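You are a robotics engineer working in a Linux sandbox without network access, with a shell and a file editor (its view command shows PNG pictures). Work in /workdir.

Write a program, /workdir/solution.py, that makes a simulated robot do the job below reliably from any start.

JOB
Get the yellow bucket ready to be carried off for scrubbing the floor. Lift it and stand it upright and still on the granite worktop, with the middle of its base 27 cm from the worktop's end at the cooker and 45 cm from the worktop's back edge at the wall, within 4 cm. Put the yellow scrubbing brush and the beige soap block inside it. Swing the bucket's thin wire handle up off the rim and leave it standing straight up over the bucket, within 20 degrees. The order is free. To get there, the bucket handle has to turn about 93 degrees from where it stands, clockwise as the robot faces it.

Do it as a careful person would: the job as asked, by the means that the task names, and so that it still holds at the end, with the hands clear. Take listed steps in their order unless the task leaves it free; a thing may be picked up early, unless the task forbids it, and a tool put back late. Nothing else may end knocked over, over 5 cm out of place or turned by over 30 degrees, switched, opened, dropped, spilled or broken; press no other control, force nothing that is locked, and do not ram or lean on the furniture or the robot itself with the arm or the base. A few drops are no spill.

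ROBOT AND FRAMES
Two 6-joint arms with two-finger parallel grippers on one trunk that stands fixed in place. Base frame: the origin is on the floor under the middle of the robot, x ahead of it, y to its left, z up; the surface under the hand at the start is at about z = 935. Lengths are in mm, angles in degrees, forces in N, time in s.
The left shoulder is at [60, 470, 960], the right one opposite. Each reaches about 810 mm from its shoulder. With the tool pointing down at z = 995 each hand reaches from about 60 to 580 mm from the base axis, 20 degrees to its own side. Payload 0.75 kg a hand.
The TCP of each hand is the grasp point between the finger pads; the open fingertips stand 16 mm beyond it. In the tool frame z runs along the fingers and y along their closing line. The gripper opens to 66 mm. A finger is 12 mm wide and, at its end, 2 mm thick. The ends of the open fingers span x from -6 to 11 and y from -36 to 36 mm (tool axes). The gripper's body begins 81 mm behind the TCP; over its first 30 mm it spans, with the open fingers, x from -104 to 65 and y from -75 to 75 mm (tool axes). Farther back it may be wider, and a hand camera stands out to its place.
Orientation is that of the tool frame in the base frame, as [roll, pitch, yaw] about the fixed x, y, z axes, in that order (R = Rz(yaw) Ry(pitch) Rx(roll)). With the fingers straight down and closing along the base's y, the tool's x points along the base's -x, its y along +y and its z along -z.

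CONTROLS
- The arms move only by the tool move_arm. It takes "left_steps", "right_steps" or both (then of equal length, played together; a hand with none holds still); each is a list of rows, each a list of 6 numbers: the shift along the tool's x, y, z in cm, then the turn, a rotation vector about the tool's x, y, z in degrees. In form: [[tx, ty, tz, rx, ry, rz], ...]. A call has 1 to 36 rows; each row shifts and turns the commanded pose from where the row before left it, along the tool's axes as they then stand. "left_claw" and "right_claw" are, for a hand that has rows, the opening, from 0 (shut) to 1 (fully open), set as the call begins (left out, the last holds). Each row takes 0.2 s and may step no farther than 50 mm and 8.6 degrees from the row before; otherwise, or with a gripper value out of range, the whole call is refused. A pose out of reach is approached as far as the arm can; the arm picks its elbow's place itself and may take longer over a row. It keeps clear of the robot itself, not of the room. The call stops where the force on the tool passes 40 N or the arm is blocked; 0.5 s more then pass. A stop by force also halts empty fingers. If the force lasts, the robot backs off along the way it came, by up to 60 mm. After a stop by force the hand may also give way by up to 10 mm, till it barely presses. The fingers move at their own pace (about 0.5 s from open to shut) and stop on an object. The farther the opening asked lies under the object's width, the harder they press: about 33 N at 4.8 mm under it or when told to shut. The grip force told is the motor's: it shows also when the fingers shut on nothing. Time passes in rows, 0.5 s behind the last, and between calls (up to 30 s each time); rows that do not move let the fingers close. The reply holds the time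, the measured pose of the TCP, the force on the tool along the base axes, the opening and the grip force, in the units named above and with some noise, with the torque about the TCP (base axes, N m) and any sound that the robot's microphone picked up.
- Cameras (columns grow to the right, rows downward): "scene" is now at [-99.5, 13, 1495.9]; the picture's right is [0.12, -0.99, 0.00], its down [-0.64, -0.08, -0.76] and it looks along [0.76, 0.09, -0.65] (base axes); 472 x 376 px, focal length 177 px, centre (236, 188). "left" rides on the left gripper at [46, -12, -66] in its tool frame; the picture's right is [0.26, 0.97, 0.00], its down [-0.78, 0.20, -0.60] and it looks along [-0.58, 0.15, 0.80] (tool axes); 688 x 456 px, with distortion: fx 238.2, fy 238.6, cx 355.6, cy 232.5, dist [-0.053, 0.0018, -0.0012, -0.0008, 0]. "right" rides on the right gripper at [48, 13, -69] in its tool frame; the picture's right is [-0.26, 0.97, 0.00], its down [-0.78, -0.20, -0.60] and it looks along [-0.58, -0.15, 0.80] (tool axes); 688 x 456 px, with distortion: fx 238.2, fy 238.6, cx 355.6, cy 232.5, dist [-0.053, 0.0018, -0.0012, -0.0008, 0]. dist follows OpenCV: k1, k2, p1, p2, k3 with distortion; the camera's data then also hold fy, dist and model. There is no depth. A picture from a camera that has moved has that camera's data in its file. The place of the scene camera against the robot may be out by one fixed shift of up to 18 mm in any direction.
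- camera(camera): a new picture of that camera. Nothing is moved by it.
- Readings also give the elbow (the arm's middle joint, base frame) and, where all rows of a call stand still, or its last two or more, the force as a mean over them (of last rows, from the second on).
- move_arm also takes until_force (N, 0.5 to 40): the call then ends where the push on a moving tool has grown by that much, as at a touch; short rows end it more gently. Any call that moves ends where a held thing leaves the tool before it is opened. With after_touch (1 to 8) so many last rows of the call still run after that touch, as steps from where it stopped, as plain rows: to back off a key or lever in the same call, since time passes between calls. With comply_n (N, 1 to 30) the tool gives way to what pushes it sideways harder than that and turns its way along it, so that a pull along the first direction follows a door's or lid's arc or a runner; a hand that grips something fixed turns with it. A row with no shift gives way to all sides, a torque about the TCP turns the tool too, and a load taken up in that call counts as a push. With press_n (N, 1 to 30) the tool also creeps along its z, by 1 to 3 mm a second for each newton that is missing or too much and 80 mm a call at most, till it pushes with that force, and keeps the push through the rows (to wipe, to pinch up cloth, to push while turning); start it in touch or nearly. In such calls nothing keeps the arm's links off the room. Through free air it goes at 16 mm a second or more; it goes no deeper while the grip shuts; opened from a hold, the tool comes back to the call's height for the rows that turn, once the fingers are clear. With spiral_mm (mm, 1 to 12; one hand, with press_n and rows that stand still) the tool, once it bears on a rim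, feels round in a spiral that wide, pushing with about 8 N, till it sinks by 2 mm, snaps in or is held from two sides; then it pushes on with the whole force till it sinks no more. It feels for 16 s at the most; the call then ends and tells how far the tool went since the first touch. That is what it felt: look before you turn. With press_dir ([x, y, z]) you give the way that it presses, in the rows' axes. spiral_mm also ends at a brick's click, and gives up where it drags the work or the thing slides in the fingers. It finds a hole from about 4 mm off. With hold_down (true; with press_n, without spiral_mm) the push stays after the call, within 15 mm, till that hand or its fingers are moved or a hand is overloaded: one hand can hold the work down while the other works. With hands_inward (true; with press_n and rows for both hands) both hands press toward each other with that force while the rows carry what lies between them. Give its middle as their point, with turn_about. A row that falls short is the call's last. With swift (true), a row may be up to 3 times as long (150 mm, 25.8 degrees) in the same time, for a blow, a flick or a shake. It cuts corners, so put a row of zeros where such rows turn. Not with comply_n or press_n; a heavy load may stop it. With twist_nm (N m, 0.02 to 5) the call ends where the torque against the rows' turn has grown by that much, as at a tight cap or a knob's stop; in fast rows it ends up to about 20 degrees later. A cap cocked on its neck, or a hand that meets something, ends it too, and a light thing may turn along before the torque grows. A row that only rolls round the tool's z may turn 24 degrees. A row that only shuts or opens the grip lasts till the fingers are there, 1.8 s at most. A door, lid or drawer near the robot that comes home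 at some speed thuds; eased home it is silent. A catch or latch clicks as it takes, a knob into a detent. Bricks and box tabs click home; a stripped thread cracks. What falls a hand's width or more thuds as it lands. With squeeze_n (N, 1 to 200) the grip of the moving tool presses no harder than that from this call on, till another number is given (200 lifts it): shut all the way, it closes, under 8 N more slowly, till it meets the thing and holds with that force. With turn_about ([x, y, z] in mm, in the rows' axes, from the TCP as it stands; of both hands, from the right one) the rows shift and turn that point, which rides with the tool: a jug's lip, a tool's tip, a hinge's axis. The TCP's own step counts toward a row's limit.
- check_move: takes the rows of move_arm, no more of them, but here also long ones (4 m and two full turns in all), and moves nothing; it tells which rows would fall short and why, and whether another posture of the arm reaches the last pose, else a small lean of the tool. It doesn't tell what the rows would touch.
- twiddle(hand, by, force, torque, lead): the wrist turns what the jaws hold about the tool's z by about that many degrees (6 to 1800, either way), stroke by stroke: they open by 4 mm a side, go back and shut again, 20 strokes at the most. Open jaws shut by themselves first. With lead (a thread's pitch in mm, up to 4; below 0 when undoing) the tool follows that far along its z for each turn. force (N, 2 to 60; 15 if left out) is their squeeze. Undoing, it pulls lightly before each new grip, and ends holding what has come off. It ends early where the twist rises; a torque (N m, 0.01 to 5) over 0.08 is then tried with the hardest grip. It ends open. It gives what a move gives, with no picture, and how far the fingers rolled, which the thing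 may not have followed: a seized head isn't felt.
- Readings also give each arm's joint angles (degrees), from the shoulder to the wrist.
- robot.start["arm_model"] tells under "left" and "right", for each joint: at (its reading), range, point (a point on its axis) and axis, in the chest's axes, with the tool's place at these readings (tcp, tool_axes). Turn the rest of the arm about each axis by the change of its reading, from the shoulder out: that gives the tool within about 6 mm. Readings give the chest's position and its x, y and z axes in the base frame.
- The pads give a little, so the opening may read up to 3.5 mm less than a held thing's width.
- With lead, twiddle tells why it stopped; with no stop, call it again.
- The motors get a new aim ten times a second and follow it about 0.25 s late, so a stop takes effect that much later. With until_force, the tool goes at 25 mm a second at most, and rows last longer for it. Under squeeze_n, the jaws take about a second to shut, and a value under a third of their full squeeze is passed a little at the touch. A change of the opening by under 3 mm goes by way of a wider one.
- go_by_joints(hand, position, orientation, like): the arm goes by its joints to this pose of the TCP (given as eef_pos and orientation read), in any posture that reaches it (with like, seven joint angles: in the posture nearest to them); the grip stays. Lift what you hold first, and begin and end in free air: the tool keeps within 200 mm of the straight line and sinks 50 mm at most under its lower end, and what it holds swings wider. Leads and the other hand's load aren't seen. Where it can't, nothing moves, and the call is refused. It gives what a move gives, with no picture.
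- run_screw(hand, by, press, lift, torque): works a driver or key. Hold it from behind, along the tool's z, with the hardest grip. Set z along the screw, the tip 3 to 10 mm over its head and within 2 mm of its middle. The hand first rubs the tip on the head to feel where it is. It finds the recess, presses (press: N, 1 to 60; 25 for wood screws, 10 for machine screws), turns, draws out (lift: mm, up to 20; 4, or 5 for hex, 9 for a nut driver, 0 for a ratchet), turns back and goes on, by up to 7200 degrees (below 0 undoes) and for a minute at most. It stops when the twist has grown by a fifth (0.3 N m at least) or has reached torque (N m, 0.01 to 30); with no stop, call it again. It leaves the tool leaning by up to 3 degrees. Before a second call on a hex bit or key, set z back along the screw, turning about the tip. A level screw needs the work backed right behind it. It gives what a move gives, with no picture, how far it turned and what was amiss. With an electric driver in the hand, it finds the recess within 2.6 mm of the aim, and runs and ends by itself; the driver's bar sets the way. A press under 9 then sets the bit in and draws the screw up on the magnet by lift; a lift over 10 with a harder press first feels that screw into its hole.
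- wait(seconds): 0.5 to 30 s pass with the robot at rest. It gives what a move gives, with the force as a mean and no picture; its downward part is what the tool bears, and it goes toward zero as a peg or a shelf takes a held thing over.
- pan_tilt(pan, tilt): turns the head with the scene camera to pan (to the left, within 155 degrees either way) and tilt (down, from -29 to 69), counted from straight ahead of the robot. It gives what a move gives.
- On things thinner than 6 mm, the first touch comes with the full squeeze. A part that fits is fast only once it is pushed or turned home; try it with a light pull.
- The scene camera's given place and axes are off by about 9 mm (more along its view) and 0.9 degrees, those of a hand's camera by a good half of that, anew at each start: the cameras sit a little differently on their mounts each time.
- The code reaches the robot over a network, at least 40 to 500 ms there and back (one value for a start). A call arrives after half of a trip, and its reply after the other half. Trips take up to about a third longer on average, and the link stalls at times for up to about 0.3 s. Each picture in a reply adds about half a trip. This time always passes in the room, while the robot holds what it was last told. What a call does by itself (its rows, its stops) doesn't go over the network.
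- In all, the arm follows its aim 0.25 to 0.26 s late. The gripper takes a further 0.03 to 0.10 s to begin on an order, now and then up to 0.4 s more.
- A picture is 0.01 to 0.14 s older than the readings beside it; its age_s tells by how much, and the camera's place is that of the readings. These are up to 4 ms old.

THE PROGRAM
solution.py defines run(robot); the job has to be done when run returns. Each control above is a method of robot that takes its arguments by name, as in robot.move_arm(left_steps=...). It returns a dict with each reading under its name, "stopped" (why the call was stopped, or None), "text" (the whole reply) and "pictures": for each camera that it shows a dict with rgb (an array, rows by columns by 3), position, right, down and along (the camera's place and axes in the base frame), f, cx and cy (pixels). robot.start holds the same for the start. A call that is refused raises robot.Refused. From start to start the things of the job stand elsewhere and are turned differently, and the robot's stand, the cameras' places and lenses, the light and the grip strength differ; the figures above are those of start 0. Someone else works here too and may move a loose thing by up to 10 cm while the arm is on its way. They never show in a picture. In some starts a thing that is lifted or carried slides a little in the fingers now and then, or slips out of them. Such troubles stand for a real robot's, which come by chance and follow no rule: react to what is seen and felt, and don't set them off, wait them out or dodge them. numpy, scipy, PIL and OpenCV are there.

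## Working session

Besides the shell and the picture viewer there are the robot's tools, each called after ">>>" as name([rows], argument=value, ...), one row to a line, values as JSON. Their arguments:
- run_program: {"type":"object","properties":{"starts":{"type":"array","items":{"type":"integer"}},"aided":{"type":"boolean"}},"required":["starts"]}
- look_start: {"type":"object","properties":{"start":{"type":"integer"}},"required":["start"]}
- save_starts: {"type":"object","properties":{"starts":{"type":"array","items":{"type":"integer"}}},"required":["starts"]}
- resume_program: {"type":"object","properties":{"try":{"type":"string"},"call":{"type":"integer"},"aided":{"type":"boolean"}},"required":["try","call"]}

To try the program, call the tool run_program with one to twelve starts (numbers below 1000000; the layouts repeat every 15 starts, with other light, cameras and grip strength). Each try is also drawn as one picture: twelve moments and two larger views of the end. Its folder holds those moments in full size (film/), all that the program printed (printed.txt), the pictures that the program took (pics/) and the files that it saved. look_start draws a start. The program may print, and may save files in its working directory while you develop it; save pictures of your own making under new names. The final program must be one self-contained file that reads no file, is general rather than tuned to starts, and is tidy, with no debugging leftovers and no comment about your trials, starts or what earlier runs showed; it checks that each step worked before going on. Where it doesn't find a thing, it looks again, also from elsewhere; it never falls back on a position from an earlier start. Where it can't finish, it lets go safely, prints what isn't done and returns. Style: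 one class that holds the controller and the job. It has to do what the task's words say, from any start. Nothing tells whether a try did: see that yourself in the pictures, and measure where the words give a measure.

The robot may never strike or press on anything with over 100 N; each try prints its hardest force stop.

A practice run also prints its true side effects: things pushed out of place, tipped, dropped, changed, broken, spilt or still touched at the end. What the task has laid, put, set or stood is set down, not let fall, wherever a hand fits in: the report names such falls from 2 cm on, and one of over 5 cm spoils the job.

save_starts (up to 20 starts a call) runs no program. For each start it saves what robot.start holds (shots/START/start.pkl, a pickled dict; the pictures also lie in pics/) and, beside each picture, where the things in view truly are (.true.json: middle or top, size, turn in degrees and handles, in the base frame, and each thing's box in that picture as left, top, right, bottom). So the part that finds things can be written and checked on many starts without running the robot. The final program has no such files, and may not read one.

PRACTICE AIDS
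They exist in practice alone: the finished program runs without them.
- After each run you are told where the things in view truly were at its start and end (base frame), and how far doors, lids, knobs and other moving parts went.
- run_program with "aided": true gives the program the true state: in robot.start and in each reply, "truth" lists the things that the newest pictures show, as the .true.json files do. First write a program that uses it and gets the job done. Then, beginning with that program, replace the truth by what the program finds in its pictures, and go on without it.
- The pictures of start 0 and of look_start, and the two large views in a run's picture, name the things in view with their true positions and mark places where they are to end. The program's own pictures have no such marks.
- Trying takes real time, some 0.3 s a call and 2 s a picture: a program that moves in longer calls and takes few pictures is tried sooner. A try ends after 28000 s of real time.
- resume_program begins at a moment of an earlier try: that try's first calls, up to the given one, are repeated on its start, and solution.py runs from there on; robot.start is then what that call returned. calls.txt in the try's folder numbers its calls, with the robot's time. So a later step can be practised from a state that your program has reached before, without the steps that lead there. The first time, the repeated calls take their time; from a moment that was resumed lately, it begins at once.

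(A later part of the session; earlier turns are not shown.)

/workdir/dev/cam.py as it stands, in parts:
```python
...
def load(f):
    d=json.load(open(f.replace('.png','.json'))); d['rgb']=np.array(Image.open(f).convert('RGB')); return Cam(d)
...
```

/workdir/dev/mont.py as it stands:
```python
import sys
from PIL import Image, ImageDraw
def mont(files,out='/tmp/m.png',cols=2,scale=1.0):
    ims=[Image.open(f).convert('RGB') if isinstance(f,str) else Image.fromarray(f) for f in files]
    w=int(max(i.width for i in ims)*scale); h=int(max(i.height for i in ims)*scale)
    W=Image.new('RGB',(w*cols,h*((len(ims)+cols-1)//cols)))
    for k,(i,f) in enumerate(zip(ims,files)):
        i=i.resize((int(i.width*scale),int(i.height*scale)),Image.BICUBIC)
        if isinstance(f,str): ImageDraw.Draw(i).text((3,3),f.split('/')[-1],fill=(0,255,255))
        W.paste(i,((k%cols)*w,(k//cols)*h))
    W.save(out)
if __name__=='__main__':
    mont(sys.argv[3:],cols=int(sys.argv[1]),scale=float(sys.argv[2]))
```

```bash
cd /workdir/dev && sed -n 420,830p main.py
```

```text
    """Fits the numbers x of a model so that the silhouette of parts_at(x) lies on the score's edges.

    The quality is the share of the outline in view that then matches, and less if little is in view."""
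    guess, spread = np.array(guess, float), np.asarray(spread, float)
    x = guess.copy()
    grain = max(1.0, 0.9 * view.focal[0] / np.linalg.norm(np.vstack(parts_at(x)).mean(0) - view.eye))
    for reach in reaches:
        m = match_outline(view, score, parts_at(x), reach)
        ok = ~np.isnan(m.offset)
        if ok.sum() < 8:
            return SimpleNamespace(x=x, quality=0.0)
        aim = (m.pixels[ok] * m.normals[ok]).sum(1) + m.offset[ok]

        def misses(values):
            corners = np.vstack(parts_at(values))
            a, b = corners[m.a[ok]], corners[m.b[ok]]
            return (project(view, a + (b - a) * m.share[ok, None]) * m.normals[ok]).sum(1) - aim

        miss = misses(x)
        slopes = np.column_stack([(misses(x + 0.05 * d) - miss) / 0.05 for d in np.eye(len(x))])
        change = np.zeros(len(x))
        for scale in np.maximum(np.array([0.8, 0.5, 0.3, 0.25]) * reach, grain):
            weight = 30.0 / max(ok.sum(), 30) / (scale ** 2 + (miss + slopes @ change) ** 2)
            normal = (slopes.T * weight) @ slopes + np.diag(spread ** -2.0)
            change = -np.linalg.solve(normal, slopes.T @ (weight * miss) + (x - guess) / spread ** 2)
        x = x + change
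    m = match_outline(view, score, parts_at(x), 4)
    close = np.abs(m.offset) < 1.5 + grain
    return SimpleNamespace(x=x, quality=np.sum(1.0 - np.abs(m.offset[close]) / grain / 10.0) / max((m.seen | close).sum(), 50))


def likely_places(view, score, parts, yaws, low, high, count):
    """The places and turns, within a box on the worktop, where the parts would cover most of the score."""
    random, points = np.random.default_rng(0), []
    sizes = np.array([np.prod(np.sort(np.ptp(part, axis=0))[1:]) for part in parts])
    for part, share in zip(parts, sizes / sizes.sum()):
        a, b = part[random.integers(len(part), size=(2, math.ceil(60 * share)))]
        points.append(0.9 * (a + (b - a) * random.random((len(a), 1)) ** 3) + 0.1 * part.mean(0))
    grid = np.stack(np.meshgrid(np.arange(low[0], high[0], 10.0), np.arange(low[1], high[1], 10.0), [TABLE]), -1).reshape(-1, 3)
    cover = np.array([sample(score, project(view, grid[:, None] + np.vstack(points) @ rot_z(yaw).T)).mean(1) for yaw in yaws])
    places = []
    while len(places) < count and cover.max() > 0.1:
        turn, spot = np.unravel_index(np.argmax(cover), cover.shape)
        places.append(np.array([*grid[spot], yaws[turn], 0.0, 0.0]))
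        cover[np.ix_(np.abs(wrap(yaws - yaws[turn])) < 40.0, np.linalg.norm(grid - grid[spot], axis=1) < 50.0)] = 0.0
    return places


def granite_edge(view, axis, places, along, height=TABLE):
    """Going through places on one base axis, where the granite ends; judged over a stretch along the other axis."""
    grid = np.meshgrid(places, along)[::1 - 2 * axis]
    pixels = project(view, np.dstack([*grid, np.full(grid[0].shape, height)]))
    seen = sample(view.free, pixels)
    profile = (sample(granite_score(view), pixels) * seen).sum(0) / np.maximum(seen.sum(0), 4.0)
    step = np.convolve(profile, np.r_[-np.ones(20), 0.0, np.ones(20)] / 20, "valid")
    if step.max() < 0.6:
        raise Trouble("an edge of the worktop is not to be seen")
    return places[20 + np.argmax(step)]


def worktop_corner(view):
    """Where the worktop's front edge meets its end at the cooker."""
    front = granite_edge(view, 0, np.arange(520.0, 150.0, -2.0), np.arange(0.0, 520.0, 8.0), TABLE - WORKTOP_THICKNESS)
    back = granite_edge(view, 0, np.arange(700.0, 1100.0, 2.0), np.arange(250.0, 520.0, 8.0))
    end = granite_edge(view, 1, np.arange(0.0, -400.0, -2.0), np.arange(front + 30.0, front + 500.0, 8.0))
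    return np.array([0.9 * front + 0.1 * (back - WORKTOP_DEPTH), end - 3.0, TABLE])


def handle_votes(view, x):
    """For each azimuth of AROUND, how well a handle resting there explains what shows against the bucket's wall."""
    heights = np.arange(152.0, 201.0, 1.5)
    points = np.array(as_seen(view, [ring(114.0, z, len(AROUND)) for z in heights], np.r_[x[:3], 0.0, x[4:]]))
    pixels = project(view, points)
    pale = sample(view.blue, pixels)
    wall = np.median(pale[heights < 172], axis=0)
    above = pale[heights > 174] - wall
    sight = view.eye - points[-1]
    facing = (ring(1.0, 0.0, len(AROUND)) * sight).sum(1) / np.linalg.norm(sight[:, :2], axis=1)
    seen = (facing > 0.55) & (sample(view.free, pixels).min(0) > 0.9) & (wall < 0.55)
    wire, grip = seen * all_of((above.max(0) - 0.07) / 0.05), seen * all_of((above.sum(0) - 5.5) / 1.5)
    off = np.abs(wrap(AROUND[:, None] - AROUND))
    return (off < 91.0) @ wire + (off < 14.0) @ grip


def handle_stands(view, earlier, x):
    """Whether a view differs, where an upright handle has its grip, from all earlier ones with the handle down."""
    level = np.median(view.rgb)
    changes = [cv2.GaussianBlur(view.rgb - rgb * level / np.median(rgb), (0, 0), 0.7) for rgb in earlier]
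    change = np.abs(changes).mean(3).min(0) / level
    axis = np.linspace((0.0, -28.0, HANDLE_RADIUS), (0.0, 28.0, HANDLE_RADIUS), 11)
    grips = np.array(as_seen(view, [axis @ rot_y(angle).T + PIVOT * UP for angle in range(-14, 15, 2)], x))
    return np.minimum(sample(change, project(view, grips)), 0.3).mean(1).max() > 0.1


class BucketJob:
    def __init__(self, robot):
        self.robot = robot
        self.reading = robot.start
        self.home = {hand: self.pose(hand) for hand in SHOULDER}
        self.meant, self.told = dict(self.home), dict(self.home)
        self.sense = {hand: np.zeros(6) for hand in SHOULDER}
        self.trim = {hand: np.zeros(6) for hand in SHOULDER}
        self.tilt = {hand: np.zeros(2) for hand in SHOULDER}
        self.mount = {hand: SimpleNamespace(x=np.zeros(3), quality=0.0) for hand in SHOULDER}
        self.granite = {}
        self.load, self.held = [], None
        self.head_turns = itertools.cycle(HEAD_TURNS)
        self.head_shift, self.mismatch = np.zeros(3), np.zeros(3)
        self.setbacks, self.random = 0, np.random.default_rng(0)

        self.bucket = SimpleNamespace(name="bucket", parts=bucket_parts(), score=yellow_score, x=None,
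                                      spread=[30, 30, 5, 5, 3, 3])
        self.soap = SimpleNamespace(name="soap", parts=block_parts(85.0, 55.0, 38.0), score=beige_score, x=None, period=180.0,
                                    spread=[20, 20, 3, 20, 1.2, 1.2], feet=np.zeros((0, 3)), grasp=27.0, width=55.0, sideways=0.8)
        self.brush = SimpleNamespace(name="brush", parts=brush_parts(), score=yellow_score, x=None, period=360.0,
                                     spread=[20, 20, 2, 20, 0.6, 0.6], feet=bristle_ends(), grasp=76.0, width=27.0, sideways=0.15)
        self.outside = [self.soap, self.brush]
        self.farthest, self.soap.berth, self.brush.berth = 600.0, 0.0, 0.0
        self.votes = np.zeros(len(AROUND))
        self.handle_up, self.handle_missed = False, 0
        self.earlier, self.edges = [], []
        self.front = self.goal = self.surveyed = None

    # Moving the arms

    def pose(self, hand):
        axes = Rotation.from_euler("xyz", self.reading[hand + "_orientation"], degrees=True).as_matrix()
        return np.array(self.reading[hand + "_eef_pos"], float), axes

    def opening(self, hand):
        return self.reading[hand + "_gripper_width"]

    def lead(self, hand, pose, q):
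        """The pose to command so that the soft, sticking joints come to rest at the given one."""
        reach = apart(backed(pose, 100.0)[0], SHOULDER[hand]) / 500.0 - 0.8
        sag = np.array([0.0, 0.8 + 2.1 * reach, -0.05 - 1.1 * reach, 0.0, 0.23, 0.0])
        friction = np.array([0.14, 0.92 + 0.7 * reach, 0.48, 0.12, 0.23, 0.2])
        return pose_for(hand, q - sag + friction * self.sense[hand] + self.trim[hand])

    def play(self, hand, aims, opening=None, **options):
        """Sends commanded poses as rows."""
        rows, (p, r) = [], self.told[hand]
        for p1, r1 in between(self.told[hand], aims, 48.0, 8.3):
            rows.append([float(v) for v in (*(r.T @ (p1 - p) / 10.0), *turn_of(r.T @ r1))])
            p, r = p1, r1
        if opening is not None:
            options[hand + "_claw"] = float(min(opening / FULLY_OPEN, 1.0))
        self.told[hand] = (p, r)
        for first in range(0, len(rows), 36):
            self.reading = self.robot.move_arm(**{hand + "_steps": rows[first:first + 36]}, **options)
            if self.reading["stopped"]:
                self.meant[hand] = self.told[hand] = self.pose(hand)
                self.trim[hand][:] = 0.0
                raise Trouble(self.reading["stopped"])

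    def move(self, hand, *way, step=30.0, turn=7.0, within=None, **options):
        """Goes through the poses in straight lines; with within, settles that near the last one."""
        poses = between(self.meant[hand], way, step, turn)
        if ease(hand, *poses) < min(ease(hand, self.meant[hand]) - 2.0, -6.0):
            raise Trouble(f"the {hand} hand cannot reach there")
        aims, extreme = [], joints_for(hand, *self.meant[hand])
        for pose in poses:
            q = joints_for(hand, *pose)
            change = wrap(q - extreme)
            moved = (np.abs(change) > 0.15) | (change * self.sense[hand] > 0)
            self.sense[hand][moved] = np.sign(change[moved])
            extreme = np.where(moved, q, extreme)
            aims.append(self.lead(hand, pose, q))
        self.meant[hand] = way[-1]
        self.play(hand, aims, **options)
        if within:
            self.settle(hand, within)

    def settle(self, hand, within):
        pose = self.meant[hand]
        goal = joints_for(hand, *pose)
        for _ in range(3):
            if not within < np.linalg.norm(self.pose(hand)[0] - pose[0]) < 15.0:
                return
            short = wrap(goal - joints_for(hand, *self.pose(hand)))
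            off = np.abs(short) > np.array([0.06, 0.08, 0.12, 0.3, 0.25, 0.6])
            gain = np.where(short * self.sense[hand] < 0.0, 0.2, 0.8)
            self.sense[hand][off] = np.sign(short[off])
            self.trim[hand] = np.clip(self.trim[hand] + gain * short * off, -2.0, 2.0)
            self.play(hand, [self.lead(hand, pose, goal)] * 2)

    def release(self, hand, opening):
        self.play(hand, [self.told[hand]] * 4, opening, squeeze_n=FIRMLY)

    def pinch(self, hand, force=FIRMLY):
        """Shuts the fingers. Returns how far apart they stay."""
        self.play(hand, [self.told[hand]] * (4 if force == FIRMLY else 8), 0.0, squeeze_n=force)
        return self.opening(hand)

    def gaps(self, hand, poses, points, ignore=None):
        """For each pose, how far the forearm and points in tool axes keep from the worktop and the things on it."""
        cloud = np.array([arm_points(hand, pose, points) for pose in poses])
        height = cloud[..., 2] - TABLE
        gaps = [height]
        for thing in self.outside:
            if thing is not ignore and thing is not self.held and thing.x is not None:
                size = np.abs(np.vstack(thing.parts)).max(0)
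                gaps.append((np.abs((cloud - at_height(thing.x, TABLE)) @ rot_z(thing.x[3])) - size).max(2))
        if self.bucket.x is not None:
            radius = np.linalg.norm(cloud[..., :2] - self.bucket.x[:2], axis=2)
            top = PIVOT + HANDLE_RADIUS + GRIP_RADIUS if self.handle_up else RIM
            gaps.append(np.maximum(radius - np.minimum(81.0 + 0.19 * height, 122.0), height - top))
        return np.min(gaps, axis=(0, 2))

    def travel(self, hand, pose, opening=None):
        """Goes to a pose by the joints, along the shortest of some routes that keeps well clear of things."""
        if ease(hand, pose) < -6.0:
            raise Trouble(f"the {hand} hand cannot reach there")
        ends, points = (self.meant[hand], pose), np.vstack([hand_points(FULLY_OPEN), *self.load])
        room = self.gaps(hand, ends, points)
        stops = [[joints_for(hand, *end), *detours(hand, end)] for end in ends]

        def leg(a, b):
            count = 2 + int(np.max(np.abs(b - a) / [3.0, 3.0, 3.5, 6.0, 6.0, 7.0]))
            poses = [pose_for(hand, q) for q in np.linspace(a, b, count)]
            wanted = np.min([[gap + 0.15 * np.linalg.norm(p - end[0]) for p, _ in poses] for gap, end in zip(room, ends)], 0)
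            gaps = self.gaps(hand, poses, points)
            cost = count + 4.0 * max(np.max(np.minimum(wanted, 40.0) - gaps) - 3.0, 0.0)
            return SimpleNamespace(poses=poses[1:], cost=cost, gap=gaps.min())

        firsts, lasts = [leg(stops[0][0], q) for q in stops[0]], [leg(q, stops[1][0]) for q in stops[1]]
        routes = [(first, leg(a, b), last) for a, first in zip(stops[0], firsts) for b, last in zip(stops[1], lasts)]
        route = min(routes, key=lambda legs: sum(part.cost for part in legs))
        if min(part.gap for part in route) < min(room.min() - 8.0, 10.0):
            raise Trouble(f"the {hand} hand has no clear way there")
        self.trim[hand][:] = 0.0
        self.move(hand, *[pose for part in route for pose in part.poses], step=45.0, turn=8.0, opening=opening)

    def back_off(self, hand, distance, rise=0.0):
        """Rises and draws the hand back along its fingers, as far as it can up to the distance."""
        for share in np.arange(1.0, 0.0, -0.1):
            risen = raised(self.meant[hand], rise * share)
            if ease(hand, risen, backed(risen, distance * share)) > -4.0:
                return self.move(hand, risen, backed(risen, distance * share), step=15.0)

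    def go_home(self):
        for hand, pose in self.home.items():
            if np.linalg.norm(self.meant[hand][0] - pose[0]) > 5.0:
                self.travel(hand, pose)

    def levelled(self, hand, pose):
        """The pose to be read when the hand truly has the given one, by the tilt that its camera has shown."""
        return pose[0], rot_vector([*-self.tilt[hand], 0.0]) @ pose[1]

    def ease(self, hand, *poses):
        return ease(hand, *[self.levelled(hand, pose) for pose in poses])

    def whim(self):
        """A random addition to a plan's cost. It grows while a step keeps failing, so that other ways are tried."""
        return 2.0 * max(self.setbacks - 1, 0) * self.random.random()

    # Looking

    def look(self, camera):
        view = view_of(self.robot.camera(camera=camera)["pictures"][camera], camera in SHOULDER)
        if not view.by_hand:
            view.eye = view.tcp = view.eye + self.head_shift
        samples = granite_samples(view)
        if len(samples) > max(len(self.granite.get(camera, [])), 250):
            self.granite[camera] = samples
        tint(view, np.median(self.granite.get(camera, self.granite["scene"]), axis=0))
        if view.by_hand:
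            self.allow_for_hand(camera, view)
        else:
            points = np.vstack([hand_points(FULLY_OPEN), *self.load])
            view.free -= covered(view, [points @ axes.T + position for position, axes in self.meant.values()], 3)
        return view

    def allow_for_hand(self, hand, view):
        """Finds the camera's true place on the hand from the fingers, and masks them and what they hold."""
        view.tcp, axes = self.pose(hand)
        opening = self.opening(hand)

        def on_hand(parts):
            return [part @ axes.T + view.tcp for part in parts]

        if self.mount[hand].quality < 0.55 and opening > 45.0 and not self.load:
            fit = fit_outline(view, finger_score(view), lambda x: on_hand([part - x for part in finger_parts(opening)]),
                              np.zeros(3), [6, 4, 6], (40, 24, 14, 8, 4))
            if fit.quality > max(self.mount[hand].quality, 0.35):
                self.mount[hand] = fit
        view.eye = view.eye + axes @ self.mount[hand].x
        dark = (view.light < 0.3) | (view.blue > 1.1) & (view.light < 0.8)
        fingers = cv2.dilate(covered(view, on_hand(finger_parts(opening, whole=True)), 12) & dark, np.ones((9, 9)))
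        view.free = 1.0 - (fingers | covered(view, on_hand(self.load), 20)).astype(np.float32)

    def fit(self, view, thing, guesses):
        """The best fit of a thing's outline to a picture, starting from each guess, or None."""
        score = thing.score(view) * view.free
        if thing is not self.bucket:
            score *= 1 - covered(view, as_seen(view, self.bucket.parts, self.bucket.x), 2)
        spread, reaches = (thing.spread, (40, 20, 10, 5, 3)) if view.by_hand else ([30, 30, 1, thing.spread[3], 0.01, 0.01], (5, 3, 2))
        fits = [fit_outline(view, score, lambda x: as_seen(view, thing.parts, x), guess, spread, reaches) for guess in guesses]
        best = max(fits, key=lambda fit: fit.quality, default=None)
        enough = 0.38 if view.by_hand and thing is self.bucket else 0.45
        return best if best is not None and best.quality > enough else None

    def search(self, view, thing, low=(290.0, -300.0), high=(800.0, 650.0)):
        if thing is self.bucket:
            yaws, count, score = np.array([self.handle_side()[0]]), 1, thing.score(view) * view.free
        else:
            yaws, count = np.arange(0.0, thing.period, 20.0), 5
            score = thing.score(view) * view.free * (1 - covered(view, as_seen(view, self.bucket.parts, self.bucket.x), 2))
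        return likely_places(view, score, thing.parts, yaws, low, high, count)

    def handle_side(self):
        """The azimuth at which the handle rests, and how far that may be off."""
        weights = np.exp((self.votes - self.votes.max()) / 1.5)
        side = azimuth_of(weights @ ring(1.0, 0.0, len(AROUND)))
        return side, math.sqrt(weights @ wrap(AROUND - side) ** 2 / weights.sum())

    def note_handle(self, view):
        if not self.handle_up:
            self.votes = 0.8 * self.votes + handle_votes(view, self.bucket.x)
        self.bucket.x[3] = self.handle_side()[0]

    def note_turn(self, turn):
        self.votes = np.roll(self.votes, round(turn / 3.0))

    def note_fall(self, view):
        """Notes that the handle lies on the rim again, on one side or the other."""
        side = self.handle_side()[0]
        self.handle_up, self.handle_missed = False, 0
        self.votes = np.maximum(self.votes, np.roll(self.votes, len(AROUND) // 2))
        self.note_handle(view)
        if abs(wrap(self.bucket.x[3] - side)) > 90.0:
            self.bucket.parts = [part @ rot_z(180.0) for part in self.bucket.parts]

    def find_bucket(self, view):
        found = self.fit(view, self.bucket, self.search(view, self.bucket))
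        if found is None:
            raise Trouble("the bucket is not to be seen")
        return at_height(found.x, TABLE)

    def follow_bucket(self):
        """Looks from the head how far the bucket has moved, and moves what the hand knows of it along."""
        shift = self.find_bucket(self.look("scene")) - self.surveyed
        self.surveyed = self.surveyed + shift
        self.bucket.x[:3] += shift
        return np.linalg.norm(shift)

    def survey(self):
        """Finds the bucket, its goal and the things outside it from the head, which turns if it misses something.

        The place of the head's camera is first corrected by where a hand's camera has seen the bucket."""
        if np.linalg.norm(self.mismatch) < 45.0:
            self.head_shift += 0.6 * self.mismatch
        self.mismatch = np.zeros(3)
        for _ in HEAD_TURNS:
            try:
                return self.take_in(self.look("scene"))
            except Trouble as trouble:
                print("Looking again:", trouble)
                pan, tilt = next(self.head_turns)
                self.reading, self.earlier, self.edges = self.robot.pan_tilt(pan=pan, tilt=tilt), [], []
        raise Trouble("the head does not see enough of the worktop")

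    def take_in(self, view):
        self.surveyed = self.find_bucket(view)
        self.bucket.x = np.r_[self.surveyed, self.handle_side()[0], 0.0, 0.0]
        if not self.handle_up:
            self.note_handle(view)
            self.earlier.append(view.rgb)
        elif self.handle_missed > 1 or self.earlier and not handle_stands(view, self.earlier, self.bucket.x):
            self.note_fall(view)
        view.free *= 1 - covered(view, as_seen(view, self.bucket.parts, self.bucket.x), 2)
        try:
            self.edges.append(worktop_corner(view) - self.head_shift)
        except Trouble:
            if not self.edges:
                raise
        corner = np.median(self.edges, axis=0) + self.head_shift
        self.front, self.goal = corner[0], corner + [WORKTOP_DEPTH - FROM_BACK, FROM_END, 0.0]
        for thing in self.outside:
            if thing is not self.held:
                found = self.fit(view, thing, self.search(view, thing, corner + [10.0, 0.0, 0.0]))
                thing.x = found and found.x

    def look_closer(self, hand, thing, all_round=False):
        """Refits a thing from the hand's camera. Returns how far it is from where it was thought to be."""
        view, before = self.look(hand), thing.x
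        guess = np.r_[before[:2], TABLE, before[3], self.tilt[hand]]
        if self.handle_up:
            view.free *= 1 - covered(view, as_seen(view, grip_parts(HANDLE_HOOKED), guess), 15)
        found = self.fit(view, thing, [guess])
        if all_round and (found is None or found.quality < 0.6):
            places = self.search(view, thing, before[:2] - 130.0, before[:2] + 130.0)
            other = self.fit(view, thing, [np.r_[place[:4], self.tilt[hand]] for place in places])
            if found is None or other is not None and other.quality > found.quality + 0.15:
                found = other
        if found is None:
            raise Trouble(f"the {thing.name} is not where it was")
        thing.x, self.tilt[hand] = found.x, found.x[4:]
        if thing is self.bucket:
            self.note_handle(view)
            thing.x[2] += 0.3 * (TABLE - thing.x[2])
            self.mismatch = at_height(thing.x, TABLE) - self.surveyed
            return apart(before, found.x)
        return apart(before, found.x) + 0.5 * abs(wrap(before[3] - found.x[3], 180.0))

    def close_in(self, hand, thing, aim, stops, opening):
        """Nears the pose that aim gives along the fingers, correcting it by a look at each stop."""
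        self.travel(hand, backed(self.levelled(hand, aim()), stops[0]), opening)
        if self.look_closer(hand, thing, all_round=True) > 55.0:
            raise Trouble(f"the {thing.name} has been moved")
        for last, stop in zip(stops, stops[1:]):
```

```bash
cd /workdir/dev && sed -n 830,1211p main.py
```

```text
        for last, stop in zip(stops, stops[1:]):
            pose = self.levelled(hand, aim())
            self.move(hand, backed(pose, last), backed(pose, stop), step=15.0, within=2.0)
            if self.look_closer(hand, thing) > max(15.0, 0.5 * stop):
                raise Trouble(f"the {thing.name} has been moved")

    # Bringing the bucket within reach

    def unfitness(self, spot):
        """How badly a spot suits the loading: too far for the left arm, or too near the things to be picked."""
        far = apart(spot, SHOULDER["left"])
        cost = max(far - 490.0, 0.0) ** 2 / 900.0 + max(far - self.farthest, 0.0) / 2.0
        for thing in self.outside:
            if thing.x is not None:
                near = apart(spot, thing.x)
                cost += max(215.0 - near, 0.0) ** 2 / 400.0 + max(thing.berth - near, 0.0) / 2.0
        return cost

    def loading_spot(self):
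        spots = [np.array([self.front + x, y, TABLE]) for x in (100.0, 120.0, 140.0) for y in self.goal[1] + np.arange(-60.0, 200.0, 5.0)]
        return min(spots, key=lambda spot: self.unfitness(spot) + apart(spot, SHOULDER["right"]) / 200.0)

    @staticmethod
    def handle_astray(spot, side):
        return abs(wrap(side - azimuth_of(SHOULDER["left"][:2] - spot[:2])))

    def is_staged(self, centre, side, spot):
        return self.unfitness(centre) < self.unfitness(spot) + 2.0 and self.handle_astray(centre, side) < 65.0

    def rim_grasps(self):
        """The grasps on the rim that a hand can make, each with how awkward it is."""
        centre, (handle, doubt) = self.bucket.x, self.handle_side()
        body = hand_points(56.0)
        body = body[body[:, 2] < -70.0]
        grasps = []
        for hand, side, lean, flip in itertools.product(SHOULDER, range(0, 360, 10), (-56, -50, -40, -25, 0, 25, 40, 50, 56), (-1, 1)):
            off, pose = abs(wrap(side - handle)), rim_pose(centre, side, lean, flip)
            poses = [backed(pose, 90.0), pose, raised(rim_pose(centre, side, lean, flip, DROOP), LIFT)]
            margin = self.ease(hand, *poses)
            if off > 30.0 + doubt and margin > 4.0 and self.gaps(hand, poses, body).min() > 0.0:
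                awkward = (lean / 40.0) ** 4 + 2.0 * (off < 105.0 + doubt) + 2.0 * (abs(off - 90.0) < 15.0) + (off > 160.0)
                grasps.append((awkward + max(14.0 - margin, 0.0) / 6.0 + self.whim(), hand, (side, lean, flip)))
        return grasps

    def plan_rim_carry(self, spot, grasps, margin):
        """The hand, its grasp, the turn and the way that bring the bucket nearest to how it is to stand."""
        centre, handle = self.bucket.x[:3], self.handle_side()[0]
        places = [spot] + [np.array([self.front + 100.0, y, TABLE]) for y in np.arange(spot[1], self.goal[1] - 140.0, -30.0)[:5]]
        ends = [(abs(turn) / 40.0 + max(self.handle_astray(place, handle + turn) - 30.0, 0.0) / 6.0 + apart(place, spot) / 8.0
                 + 6.0 * (not self.is_staged(place, handle + turn, spot)), at_height(place - self.surveyed, 0.0), turn)
                for place in places for turn in range(-120, 121, 10)]
        for (_, hand, grasp), (_, shift, turn) in sorted(itertools.product(grasps, ends), key=lambda pair: pair[0][0] + pair[1][0]):
            def pose_at(share):
                return self.levelled(hand, rim_pose(centre + shift * share, grasp[0] + turn * share, *grasp[1:], DROOP))

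            if ease(hand, raised(pose_at(1.0), LIFT)) > margin:
                way = [pose_at(share) for share in np.linspace(0.0, 1.0, 9)]
                if ease(hand, *[raised(pose, LIFT) for pose in way], way[-1], backed(way[-1], 60.0)) > margin:
                    return hand, grasp, turn, way
        raise Trouble("no hand can carry the bucket by its rim")

    def carry_by_rim(self):
        spot = self.loading_spot()
        hand, grasp, _, _ = self.plan_rim_carry(spot, self.rim_grasps(), 4.0)
        try:
            self.close_in(hand, self.bucket, lambda: rim_pose(self.bucket.x, *grasp), (90.0, 50.0), 56.0)
            if abs(wrap(grasp[0] - self.handle_side()[0])) < 25.0:
                raise Trouble("the handle's grip lies where the rim was to be taken")
            _, _, turn, way = self.plan_rim_carry(spot, [(0.0, hand, grasp)], -4.0)
            pose = self.levelled(hand, rim_pose(self.bucket.x, *grasp))
            self.move(hand, backed(pose, 50.0), pose, step=12.0, within=3.0)
            if self.pinch(hand) < 2.0:
                raise Trouble("the fingers missed the rim")
            self.carry(hand, way)
            self.note_turn(turn)
        finally:
            self.release(hand, 56.0)
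            self.back_off(hand, 70.0, 20.0)

    def carry(self, hand, way, plumb=False):
        """Lifts the bucket a little, takes it over the poses of the way and sets it down, also if that is cut short.

        With plumb, the grip is eased just above the worktop, so that what it holds turns by the bucket's weight."""
        try:
            self.move(hand, raised(way[0], LIFT), step=10.0)
            self.move(hand, *[raised(pose, LIFT) for pose in way], step=15.0, turn=4.0)
            if plumb:
                self.move(hand, raised(way[-1], 0.8 * LIFT), step=6.0)
                self.pinch(hand, GENTLY)
        finally:
            if self.opening(hand) > 2.0:
                place = self.pose(hand)[0] if plumb else self.meant[hand][0]
                self.move(hand, (at_height(place, way[0][0][2] - (1.0 if plumb else 3.0)), self.meant[hand][1]), step=5.0)

    # Loading the bucket

    @staticmethod
    def grasp_pose(thing, heading, lean, sideways):
        heading += wrap(thing.x[3] - heading, 180.0)
        axes = tool(heading, lean, sideways)
        return thing.x[:3] + UP * thing.grasp - way_to(heading) * 8.0 * math.sin(math.radians(lean)), axes

    def plan_pick(self, thing):
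        points, plans = hand_points(FULLY_OPEN), []
        for style in itertools.product(thing.x[3] + np.array([0.0, 180.0]), range(0, 46, 5), range(-40, 41, 5)):
            pose = self.grasp_pose(thing, *style)
            poses = [backed(pose, 80.0), raised(pose, 50.0), pose]
            margin = self.ease("left", *poses)
            if margin > 2.0:
                gap = self.gaps("left", poses, points[points[:, 2] < 0.0], ignore=thing).min()
                cost = abs(style[1] - 15.0) * 0.2 + abs(style[2]) * thing.sideways - min(margin, 10.0) * 0.6 - min(gap, 20.0) * 0.5
                plans += [(cost + self.whim(), *style)] * int(gap > 0.0)
        if not plans:
            thing.berth = min(apart(thing.x, self.bucket.x) + 30.0, 260.0)
            raise Awkward(f"the hand cannot get at the {thing.name}")
        return min(plans)[1:]

    def lookout(self, spot):
        """A pose in which the left hand's fingers, and so its camera, point at a spot from a little way off, or None."""
        heading = azimuth_of(spot[:2] - SHOULDER["left"][:2])
        for back, lean in itertools.product((150.0, 190.0, 230.0, 300.0), range(15, 70, 5)):
            pose = backed((at_height(spot, TABLE + 40.0), tool(heading, lean)), back)
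            if ease("left", pose) > 5.0 and self.gaps("left", [pose], hand_points(FULLY_OPEN))[0] > 25.0:
                return pose
        return None

    def seek(self, thing):
        """Finds a thing with the left hand's camera: where the head saw it, else all over the worktop."""
        spots = [np.array([self.front + x, self.goal[1] + y]) for y in (300.0, 150.0, 450.0, 0.0) for x in (300.0, 130.0)]
        for spot in spots if thing.x is None else [thing.x[:2]] + spots:
            pose = self.lookout(spot)
            if pose is not None:
                self.travel("left", pose, FULLY_OPEN)
                view = self.look("left")
                guesses = self.search(view, thing, spot - 150.0, spot + 150.0)
                found = self.fit(view, thing, [np.r_[guess[:4], self.tilt["left"]] for guess in guesses])
                if found is not None and found.quality > 0.6:
                    thing.x, self.tilt["left"] = found.x, found.x[4:]
                    return
        raise Trouble(f"the {thing.name} is not to be found")

    def pick(self, thing):
        """Takes hold of a thing. Returns the hand's lean forwards and sideways."""
        self.seek(thing)
        style = self.plan_pick(thing)
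        try:
            self.close_in("left", thing, lambda: self.grasp_pose(thing, *style), (80.0, 35.0, 0.0), FULLY_OPEN)
            if abs(self.pinch("left") - thing.width + 2.0) > 7.0:
                raise Trouble(f"the fingers missed the {thing.name}")
        except Trouble:
            self.release("left", FULLY_OPEN)
            self.back_off("left", 80.0)
            raise
        p, axes = self.grasp_pose(thing, *style)
        self.load = [(part @ rot_z(thing.x[3]).T + thing.x[:3] - p) @ axes for part in thing.parts + [thing.feet] if len(part)]
        self.held, thing.taken_at, thing.underside = thing, self.meant["left"], (thing.x[:3] - p) @ axes
        return style[1:]

    def plan_way_in(self, thing, lean, sideways):
        """Poses from over the rim down to where the held thing rests on the floor or on what is there already.

        A thing held aslant is sunk a little farther, so that it levels out between the fingers and does not drop."""
        centre = self.bucket.x
        ahead = azimuth_of(centre[:2] - SHOULDER["left"][:2])
        held, points = np.vstack(self.load), hand_points(min(thing.width + 15.0, FULLY_OPEN))

        def best_pose(height, tip_below, rolls, sink):
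            options = []
            for tip, roll in itertools.product(range(tip_below - 20, tip_below + 21, 5), rolls):
                axes = tool(ahead, lean + tip, sideways * roll)
                turned = held @ axes.T
                middle = (turned.min(0) + turned.max(0)) / 2
                middle[2] = turned[:, 2].min() + sink * (thing.underside @ axes[2] - turned[:, 2].min())
                for forward, left in itertools.product(range(-24, 25, 4), (-8, 0, 8)):
                    pose = centre[:3] + height * UP - middle + rot_z(ahead) @ [forward, left, 0.0], axes
                    margin = self.ease("left", pose)
                    if margin > 2.0:
                        room = gap_in_bucket(centre, arm_points("left", pose, points)), gap_in_bucket(centre, turned + pose[0])
                        cost = abs(tip - tip_below) * 0.3 + (1.0 - roll) * abs(sideways) * 0.1 + math.hypot(forward, left) * 0.03
                        options.append((cost - min(room[0], 16.0) - min(room[1], 14.0) * 1.5 - min(margin, 8.0), tip, roll, pose))
            if not options:
                self.farthest = apart(centre, SHOULDER["left"]) - 25.0
                raise Awkward("the hand cannot reach into the bucket")
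            return min(options, key=lambda option: option[0])[1:]

        way, tip, rolls = [], 0, (1.0, 0.5, 0.0)
        for height in np.linspace(FLOOR + (8.0 if thing is self.soap else 36.0), RIM + 35.0, 7):
            tip, roll, pose = best_pose(height, tip, rolls, 0.0 if way else 0.55)
            way, rolls = [pose] + way, (roll,)
        return way

    def look_into_bucket(self):
        ahead = azimuth_of(self.bucket.x[:2] - SHOULDER["left"][:2])
        self.travel("left", (at_height(self.bucket.x, TABLE + RIM + 60.0) - 60.0 * way_to(ahead), tool(ahead, 30.0)), FULLY_OPEN)
        self.look_closer("left", self.bucket, all_round=True)

    def lower_in(self, thing, style):
        way = [self.levelled("left", pose) for pose in self.plan_way_in(thing, *style)]
        self.travel("left", way[0])
        if self.follow_bucket() > 12.0:
            raise Trouble("the bucket has been moved")
        try:
            self.move("left", *way[:2], step=15.0, turn=4.0, within=4.0)
            self.move("left", *way[2:], step=10.0, turn=4.0)
            if self.opening("left") < 3.0:
                raise Trouble(f"the {thing.name} has slipped out")
            self.let_go(thing.width + 15.0)
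            self.outside.remove(thing)
        finally:
            above = [pose for pose in way[:0:-1] if pose[0][2] > self.meant["left"][0][2]]
            self.move("left", *above, way[0], step=20.0, turn=5.0)

    def let_go(self, opening):
        self.release("left", opening)
        self.load, self.held = [], None

    def stow(self, thing):
        self.look_into_bucket()
        tilt = self.tilt["left"]
        style = self.pick(thing)
        self.tilt["left"] = tilt
        self.move("left", raised(thing.taken_at, 50.0), step=12.0)
        self.lower_in(thing, style)

    def clear_hand(self):
        """Lays back a thing whose stowing was cut short, or notes where it went if it has slipped out."""
        thing = self.held
        if self.pinch("left") > 3.0:
            self.travel("left", raised(thing.taken_at, 50.0))
            self.move("left", thing.taken_at, step=8.0)
        elif apart(self.meant["left"][0], self.bucket.x) < 80.0:
            self.outside.remove(thing)
        self.let_go(FULLY_OPEN)
        self.back_off("left", 80.0)

    # The handle

    def glide(self, poses, **options):
        self.move("left", *[self.levelled("left", pose) for pose in poses], **options)

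    def plan_swing(self):
        plans = []
        for style in itertools.product(range(-35, 36, 5), (-1, 1)):
            way = [self.levelled("left", pose) for pose in hook_poses(self.bucket.x, style) + arc_poses(self.bucket.x, style)]
            margin = min(ease("left", backed(way[0], 80.0), *way), self.plan_haul(way[-1])[0])
            plans += [(abs(style[0]) / 5.0 - min(margin, 12.0) + self.whim(), style)] * int(margin > 1.0)
        if not plans:
            raise Awkward("the hand cannot get under the handle")
        return min(plans)[1]

    def plan_haul(self, pose):
        """For a hand that holds the standing handle in a pose: its ease, the bucket's turn and its way to the goal."""
        plans, shift = [], self.goal - self.surveyed
        for turn in range(-81, 82, 9):
            way = [carried(pose, self.bucket.x[:3], share * shift, share * turn) for share in np.linspace(0.0, 1.0, 5)]
            plans.append((ease("left", *[raised(each, LIFT) for each in way], way[-1], backed(way[-1], 80.0)), turn, way))
        return max(plans, key=lambda plan: min(plan[0], 12.0) - abs(plan[1]) / 10.0)

    def fit_grip(self):
        """The bucket's place and turn as the resting handle's grip shows them, white against the wall."""
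        view, grip = self.look("left"), grip_parts(HANDLE_AT_REST)
        score = white_score(view) * view.free * covered(view, as_seen(view, self.bucket.parts, self.bucket.x), 0)
        found = fit_outline(view, score, lambda x: as_seen(view, grip, x), self.bucket.x, [3, 3, 4, 8, 0.01, 0.01], (24, 14, 8, 4))
        if found.quality < 0.4:
            raise Trouble("the handle's grip is not where it was")
        return found.x

    def hook_handle(self, style):
        """Lifts the resting handle on the lower finger till it leans."""
        self.close_in("left", self.bucket, lambda: hook_poses(self.bucket.x, style)[0], (80.0, 40.0, 0.0), FULLY_OPEN)
        way = hook_poses(self.fit_grip(), style)
        self.glide(way[:2], step=5.0, within=2.0)
        self.handle_up = True
        self.glide(way[2:], step=7.0)

    def retake_handle(self, style):
        """Brings the open jaws round the grip of the standing handle."""
        self.close_in("left", self.bucket, lambda: hook_poses(self.bucket.x, style)[-1], (60.0, 0.0), FULLY_OPEN)
        self.glide(arc_poses(self.bucket.x, style), step=10.0, within=2.0)

    def holds_grip(self):
        return 4.0 < self.opening("left") < 2.0 * GRIP_RADIUS + 6.0

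    def pinch_grip(self, force):
        self.pinch("left", force)
        if not self.holds_grip():
            self.handle_missed += 1
            raise Trouble("the fingers do not hold the handle's grip")
        self.handle_missed = 0

    def stand_handle(self, style):
        """Sets the leaning handle upright, held so gently that its grip turns between the fingers.

        That narrows the opening, which can end a call as if the grip were lost; the move is then taken up again."""
        with contextlib.suppress(Trouble):
            self.look_closer("left", self.bucket)
        way = arc_poses(self.bucket.x, style)
        self.glide(way[:1], step=5.0, within=2.0)
        self.pinch_grip(GENTLY)
        for part in (way[1:4], way[4:]):
            try:
                self.glide(part, step=7.0)
            except Trouble:
                if not self.holds_grip():
                    raise
                self.glide(part[-1:], step=7.0)

    def haul(self):
        """Carries the bucket to the goal by its handle, which hangs plumb as it is set down."""
        _, turn, way = self.plan_haul(self.meant["left"])
        self.pinch_grip(FIRMLY)
        self.carry("left", way, plumb=True)
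        self.note_turn(turn)
        self.bucket.x[3] += turn
        self.follow_bucket()

    def finish(self):
        """Raises the handle, brings the bucket to the goal by it, and leaves it standing."""
        style = self.plan_swing()
        try:
            if self.handle_up:
                self.retake_handle(style)
            else:
                self.hook_handle(style)
                self.stand_handle(style)
            self.follow_bucket()
            for _ in range(3):
                self.haul()
                if apart(self.surveyed, self.goal) < 0.25 * PLACE_TOLERANCE:
                    break
            self.move("left", carried(self.meant["left"], self.surveyed, -SPRING_BACK * way_to(self.bucket.x[3]), 0.0))
        finally:
            self.release("left", FULLY_OPEN)
            self.back_off("left", 80.0)

    # The job

    def undone(self, share):
        """What is not done, judged with a share of the tolerance."""
        left = [f"the {thing.name} is not in the bucket" for thing in self.outside]
        if not self.handle_up:
            left.append("the handle does not stand upright")
        if self.goal is None or apart(self.surveyed, self.goal) > share * PLACE_TOLERANCE:
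            left.append("the bucket is not at its place")
        return left

    def take_step(self):
        if len(self.outside) == 2 and not self.is_staged(self.bucket.x, self.bucket.x[3], self.loading_spot()):
            return self.carry_by_rim()
        try:
            if self.outside:
                self.stow(self.outside[0])
            else:
                self.finish()
        except Awkward:
            self.take_stock()
            self.carry_by_rim()

    def take_stock(self):
        if self.held:
            self.clear_hand()
        self.go_home()
        self.survey()

    def work(self):
        self.look("scene")
        self.look("left")
        for steps_left in range(MOST_STEPS, -1, -1):
            try:
                self.take_stock()
                if not self.undone(0.6) or not steps_left:
                    break
                self.take_step()
                self.setbacks = 0
            except (Trouble, self.robot.Refused) as trouble:
                print("Trying again:", trouble)
                self.setbacks += 1
        print("Not done: " + "; ".join(self.undone(1.0)) if self.undone(1.0) else "The bucket stands ready.")


def run(robot):
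    BucketJob(robot).work()
```

```bash
cd /workdir/dev && cat sim.py && cat ed.py && cat build.sh
```

```text
exec(open('dv2.py').read())
import io, contextlib, collections
START=pickle.load(open('../shots/0/start.pkl','rb'))
class R:
    start=START
    class Refused(Exception): pass
class J(BucketJob):
    def setup(s,seed):
        g=s.g=np.random.default_rng(seed); U=g.uniform
        s.corner=np.array([g.choice([285.,335.]),g.choice([-270.,-220.,-170.]),TABLE]); c=s.corner
        s.T={'bucket':np.r_[c+[U(95,260),U(80,195),0],U(-180,180),0,0]}
        while True:
            a=np.r_[c+[U(29,240),U(470,590),0],U(-180,180),0,0]; b=np.r_[c+[U(190,330),U(460,635),0],U(-180,180),0,0]
            if s.clear(a,b): break
        s.T['soap'],s.T['brush']=a,b
        s.truetilt={h:g.normal(0,3,2).clip(-7,7) for h in SHOULDER}; s.off=np.r_[g.normal(0,10,2),0]
        s.victim=g.choice(['bucket','soap','brush','none']); s.when=g.integers(0,3) if s.victim=='bucket' else 0
        s.log=[]; s.w=66; s.mingap=99; s.nstep=0
    def clear(s,a,b):
        pts=lambda x,l:np.array([x[:3]+way_to(x[3])*t for t in np.linspace(-l,l,7)])
        return np.linalg.norm(pts(a,20)[:,None]-pts(b,55),axis=2).min()>75
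    def look(s,c): pass
    def play(s,hand,aims,opening=None,**k): s.told[hand]=aims[-1]
    def settle(s,*a): pass
    def pose(s,hand): return s.meant[hand] if hasattr(s,"meant") else BucketJob.pose(s,hand)
    def seen(s,n): return s.T[n]+np.r_[s.off+s.head_shift,0,0,0]
    def find_bucket(s,v): return s.seen('bucket')[:3]
    def vote(s,w): s.votes=-(wrap(AROUND-s.T['bucket'][3])/w)**2
    def take_in(s,v):
        s.surveyed=s.find_bucket(v); s.vote(8); s.bucket.x=np.r_[s.surveyed,s.T['bucket'][3],0,0]
        c=s.corner+s.off+s.head_shift; s.front,s.goal=c[0],c+[165,270,0]
        for t in s.outside:
            if t is not s.held: t.x=s.seen(t.name)
    def disturb(s,thing):
        if thing.name==s.victim:
            s.when-=1
            if s.when==-1:
                for _ in range(50):
                    x=s.T[thing.name].copy(); x[:3]+=way_to(s.g.uniform(0,360))*s.g.uniform(60,100); r=x[:3]-s.corner
                    m=85 if thing is s.bucket else 45
                    oth={**s.T,thing.name:x}; out=[t.name for t in s.outside]
                    if r[0]>m and r[1]>m and r[1]<680 and all(apart(oth['bucket'],oth[n])>(165 if n=='brush' else 135) for n in out) and (len(out)<2 or s.clear(oth['soap'],oth['brush'])):
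                        s.T[thing.name]=x; s.log.append(f'MOVED {thing.name}'); return
    def look_closer(s,hand,thing,all_round=False):
        before=thing.x; thing.x=s.T[thing.name].copy(); s.tilt[hand]=s.truetilt[hand]+s.g.normal(0,.6,2)
        if thing is s.bucket: s.vote(4); s.mismatch=thing.x[:3]-s.surveyed
        return apart(before,thing.x)
    def close_in(s,hand,thing,*a): s.disturb(thing); BucketJob.close_in(s,hand,thing,*a)
    def seek(s,thing):
        p=s.lookout(thing.x[:2])
        if p is None: s.log.append('no lookout')
        else: s.travel('left',p)
        s.look_closer('left',thing)
    def pinch(s,hand,force=0): s.w=s.want; return s.w
    def release(s,*a): s.w=66
    def opening(s,hand): return s.w
    def fit_grip(s): return s.bucket.x
    def carry(s,hand,way,plumb=False):
        BucketJob.carry(s,hand,way,plumb); d=way[-1][1]@way[0][1].T; turn=math.degrees(math.atan2(d[1,0],d[0,0]))
        b=s.T['bucket']; b[:2]=(way[-1][0]+rot_z(turn)@(b[:3]-way[0][0]))[:2]; b[3]+=turn; s.log.append(hand[0].upper() if not plumb else 'haul')
        for t in s.outside:
            if apart(b,s.T[t.name])<130: s.log.append('BUMP')
    def carry_by_rim(s): s.want=4.4; BucketJob.carry_by_rim(s)
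    def stow(s,t): s.want=t.width-2; BucketJob.stow(s,t); s.log.append(t.name)
    def finish(s): s.want=12; BucketJob.finish(s)
    def take_step(s):
        s.nstep+=1
        try: BucketJob.take_step(s)
        except Trouble as t: s.log.append(f'<{t}>'); raise
for _n in ('plan_pick','plan_way_in','plan_swing'):
    def _w(n):
        def f(s,*a):
            try: return getattr(BucketJob,n)(s,*a)
            except Awkward: s.log.append('AWK'+n[4:]); raise
        return f
    setattr(J,_n,_w(_n))
def one(seed):
    j=J(R()); j.setup(seed); T0={k:(v[:4]-np.r_[0,0,949,0])[[0,1,3]].round() for k,v in j.T.items()}; o=io.StringIO()
    with contextlib.redirect_stdout(o): j.work()
    ok='stands ready' in o.getvalue()
    log=[f"{k}x{n}" if (n:=len(list(g)))>1 else k for k,g in itertools.groupby(j.log)]
    return seed,ok,j.nstep,' '.join(log)[:330],j.corner[:2],T0,{k:v[[0,1,3]].round() for k,v in j.T.items()},j.truetilt
if __name__=='__main__' and len(sys.argv)>2:
    from multiprocessing import Pool
    seeds=range(int(sys.argv[1]),int(sys.argv[2])) if sys.argv[1]!='s' else [int(a) for a in sys.argv[2:]]
    res=Pool(2).map(one,seeds,1)
    print('ok',sum(r[1] for r in res),'of',len(res),'steps',sorted(collections.Counter(r[2] for r in res).items()))
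    for r in res:
        if not r[1] or r[2]>8 or 'BUMP' in r[3] or sys.argv[1]=='s': print(r[0],r[1],r[2],r[3],'\n     ',r[4],' '.join(f"{k}{v}" for k,v in r[6].items()),r[7]['left'])
s=open('/workdir/dev/main.py').read()
def rep(a,b):
    global s
    assert s.count(a)>=1,a
    s=s.replace(a,b)
def cut(a,b,new):
    global s
    i=s.index(a); j=s.index(b,i); s=s[:i]+new+s[j:]
def save(): open('/workdir/dev/main.py','w').write(s)
cd /workdir/dev; if [ "$1" = final ]; then cp main.py ../solution.py; else cat main.py harness.py > ../solution.py; fi; python -m py_compile ../solution.py
```

```bash
cd /workdir/dev && export OMP_NUM_THREADS=1 && nproc && cat dv2.py && python sim.py s 13 28 59 20 29; ls ../shots | head -40; python - <<'E'
import json,glob
for s in range(15):
    f=glob.glob(f'/workdir/shots/{s}/**/*scene*.true.json',recursive=True)
    d=json.load(open(f[0]))
    things=d if isinstance(d,list) else d.get('things',d)
    if s==0: print(json.dumps(things)[:1500])
E
```

```text
1
exec(open('/workdir/dev/main.py').read())
import pickle, json, sys, glob
from PIL import Image
from mont import mont
np.set_printoptions(precision=1, suppress=True, linewidth=200)
def overlay(view,parts,score=None,k=1,reach=4,im=None):
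    if im is None: im=cv2.resize(view.rgb.astype(np.uint8),None,fx=k,fy=k,interpolation=cv2.INTER_CUBIC)
    m=match_outline(view,score if score is not None else np.zeros(view.rgb.shape[:2],np.float32),parts,reach,200)
    for p,o,s in zip(m.pixels,m.offset,m.seen):
        if np.abs(p).max()<3000: cv2.circle(im,tuple((((p+.5)*k-.5)*8).astype(int)),7,(0,0,255) if abs(o)<2.5 else (255,0,0) if s else (0,255,255),-1,cv2.LINE_AA,3)
    return im
class Fake:
    def __init__(s,start): s.start=start
    def camera(s,camera): return s.rep
def views(run):
    """yields call number, camera, view, truth, job, fits made on it"""
    d=glob.glob(f'/workdir/runs/{run}*')[0]
    L=pickle.load(open(d+'/log.pkl','rb')); F=pickle.load(open(d+'/fits.pkl','rb')); T={}
    j=BucketJob(Fake(L[0][2]))
    for n,(name,k,rep) in enumerate(L):
        if 'left_eef_pos' in rep: j.reading=rep; j.meant={h:j.pose(h) for h in SHOULDER}
        for t in rep.get('truth') or []: T[t['name']]=t
        if name=='camera':
            j.robot.rep=rep; yield n,k['camera'],j.look(k['camera']),dict(T),j,{f[1]:f[2] for f in F if f[0]==n}
def grip_parts_at(angle):
    c=np.vstack([ring(r,z,16) for r,z in ((5.5,-30),(7,-28.5),(7,28.5),(5.5,30))])[:,[0,2,1]]
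    return [(c+[0,0,HANDLE_RADIUS])@rot_y(angle).T+[0,0,PIVOT-TABLE]]
ok 0 of 5 steps [(24, 5)]
13 False 24 <no hand can carry the bucket by its rim>x24 
      [ 335. -170.] bucket[571.   3. -86.] soap[380. 414.  41.] brush[525. 449. 175.] [ 1.3 -1.1]
28 False 24 <no hand can carry the bucket by its rim>x24 
      [ 335. -170.] bucket[ 576.   -2. -168.] soap[375. 340. 135.] brush[658. 383. 103.] [ 3. -1.]
59 False 24 MOVED bucket <the bucket has been moved> <no hand can carry the bucket by its rim>x23 
      [ 335. -220.] bucket[623. -80. -44.] soap[ 403.  269. -178.] brush[661. 258. 156.] [3.  1.7]
20 False 24 R <the left hand cannot reach there>x23 
      [ 335. -270.] bucket[435.  25.  98.] soap[ 450.  209. -144.] brush[663. 311. -18.] [-0.2  0.4]
29 False 24 R L <the left hand cannot reach there>x22 
      [ 335. -270.] bucket[435.  25.  85.] soap[391. 202. -38.] brush[578. 194. -94.] [-1.1 -2.6]
0
1
10
11
12
13
14
2
3
4
5
6
7
8
9
[{"name": "bucket", "centre": [470.0, -140.0, 1055.0], "size": [224.0, 221.0, 212.0], "yaw": 180.0, "tilt": 0, "foot_top_z": [949.0, 1161.0], "box": [264, 149, 329, 218]}, {"name": "far worktop", "top": [510.0, 170.0, 949.0], "size": [720.0, 320.0], "yaw": -90.0}, {"name": "scrubbing brush", "centre": [575.0, 287.0, 991.0], "size": [163.0, 63.0, 84.0], "yaw": 91.0, "tilt": 0, "foot_top_z": [949.0, 1033.0], "handles": [[575.0, 277.0, 1024.0]], "box": [182, 168, 215, 186]}, {"name": "soap block", "centre": [439.0, 344.0, 968.0], "size": [85.0, 55.0, 38.0], "yaw": -25.0, "tilt": 0, "foot_top_z": [949.0, 987.0], "box": [166, 187, 189, 207]}, {"name": "bucket handle", "centre": [470.0, -34.0, 1139.0], "handles": [[470.0, -23.0, 1139.0]], "moves": "turns", "axis": [-1.0, 0.0, 0.0], "pivot": [470.0, -140.0, 1145.0], "now": 93.0, "shut_open": [93.0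, -93.0], "box": [261, 160, 299, 186]}, {"name": "front left burner knob", "centre": [318.0, -473.0, 832.0], "handles": [[309.0, -473.0, 832.0]], "moves": "turns", "axis": [1.0, 0.0, 0.0], "pivot": [329.0, -473.0, 832.0], "now": 0.0, "shut_open": [0.0, 180.0], "box": [360, 252, 374, 263]}, {"name": "back left burner knob", "centre": [318.0, -545.0, 832.0], "handles": [[309.0, -545.0, 832.0]], "moves": "turns", "axis": [1.0, 0.0, 0.0], "pivot": [329.0, -545.0, 832.0], "now": 0.0, "shut_open": [0.0, 180.0], "box": [379, 254, 393, 266]}, {"name": "oven dial", "centre": [318.0, -340.0, 832.0], "handles": [[309.0, -340.0, 832.0]], "moves": "turn
```

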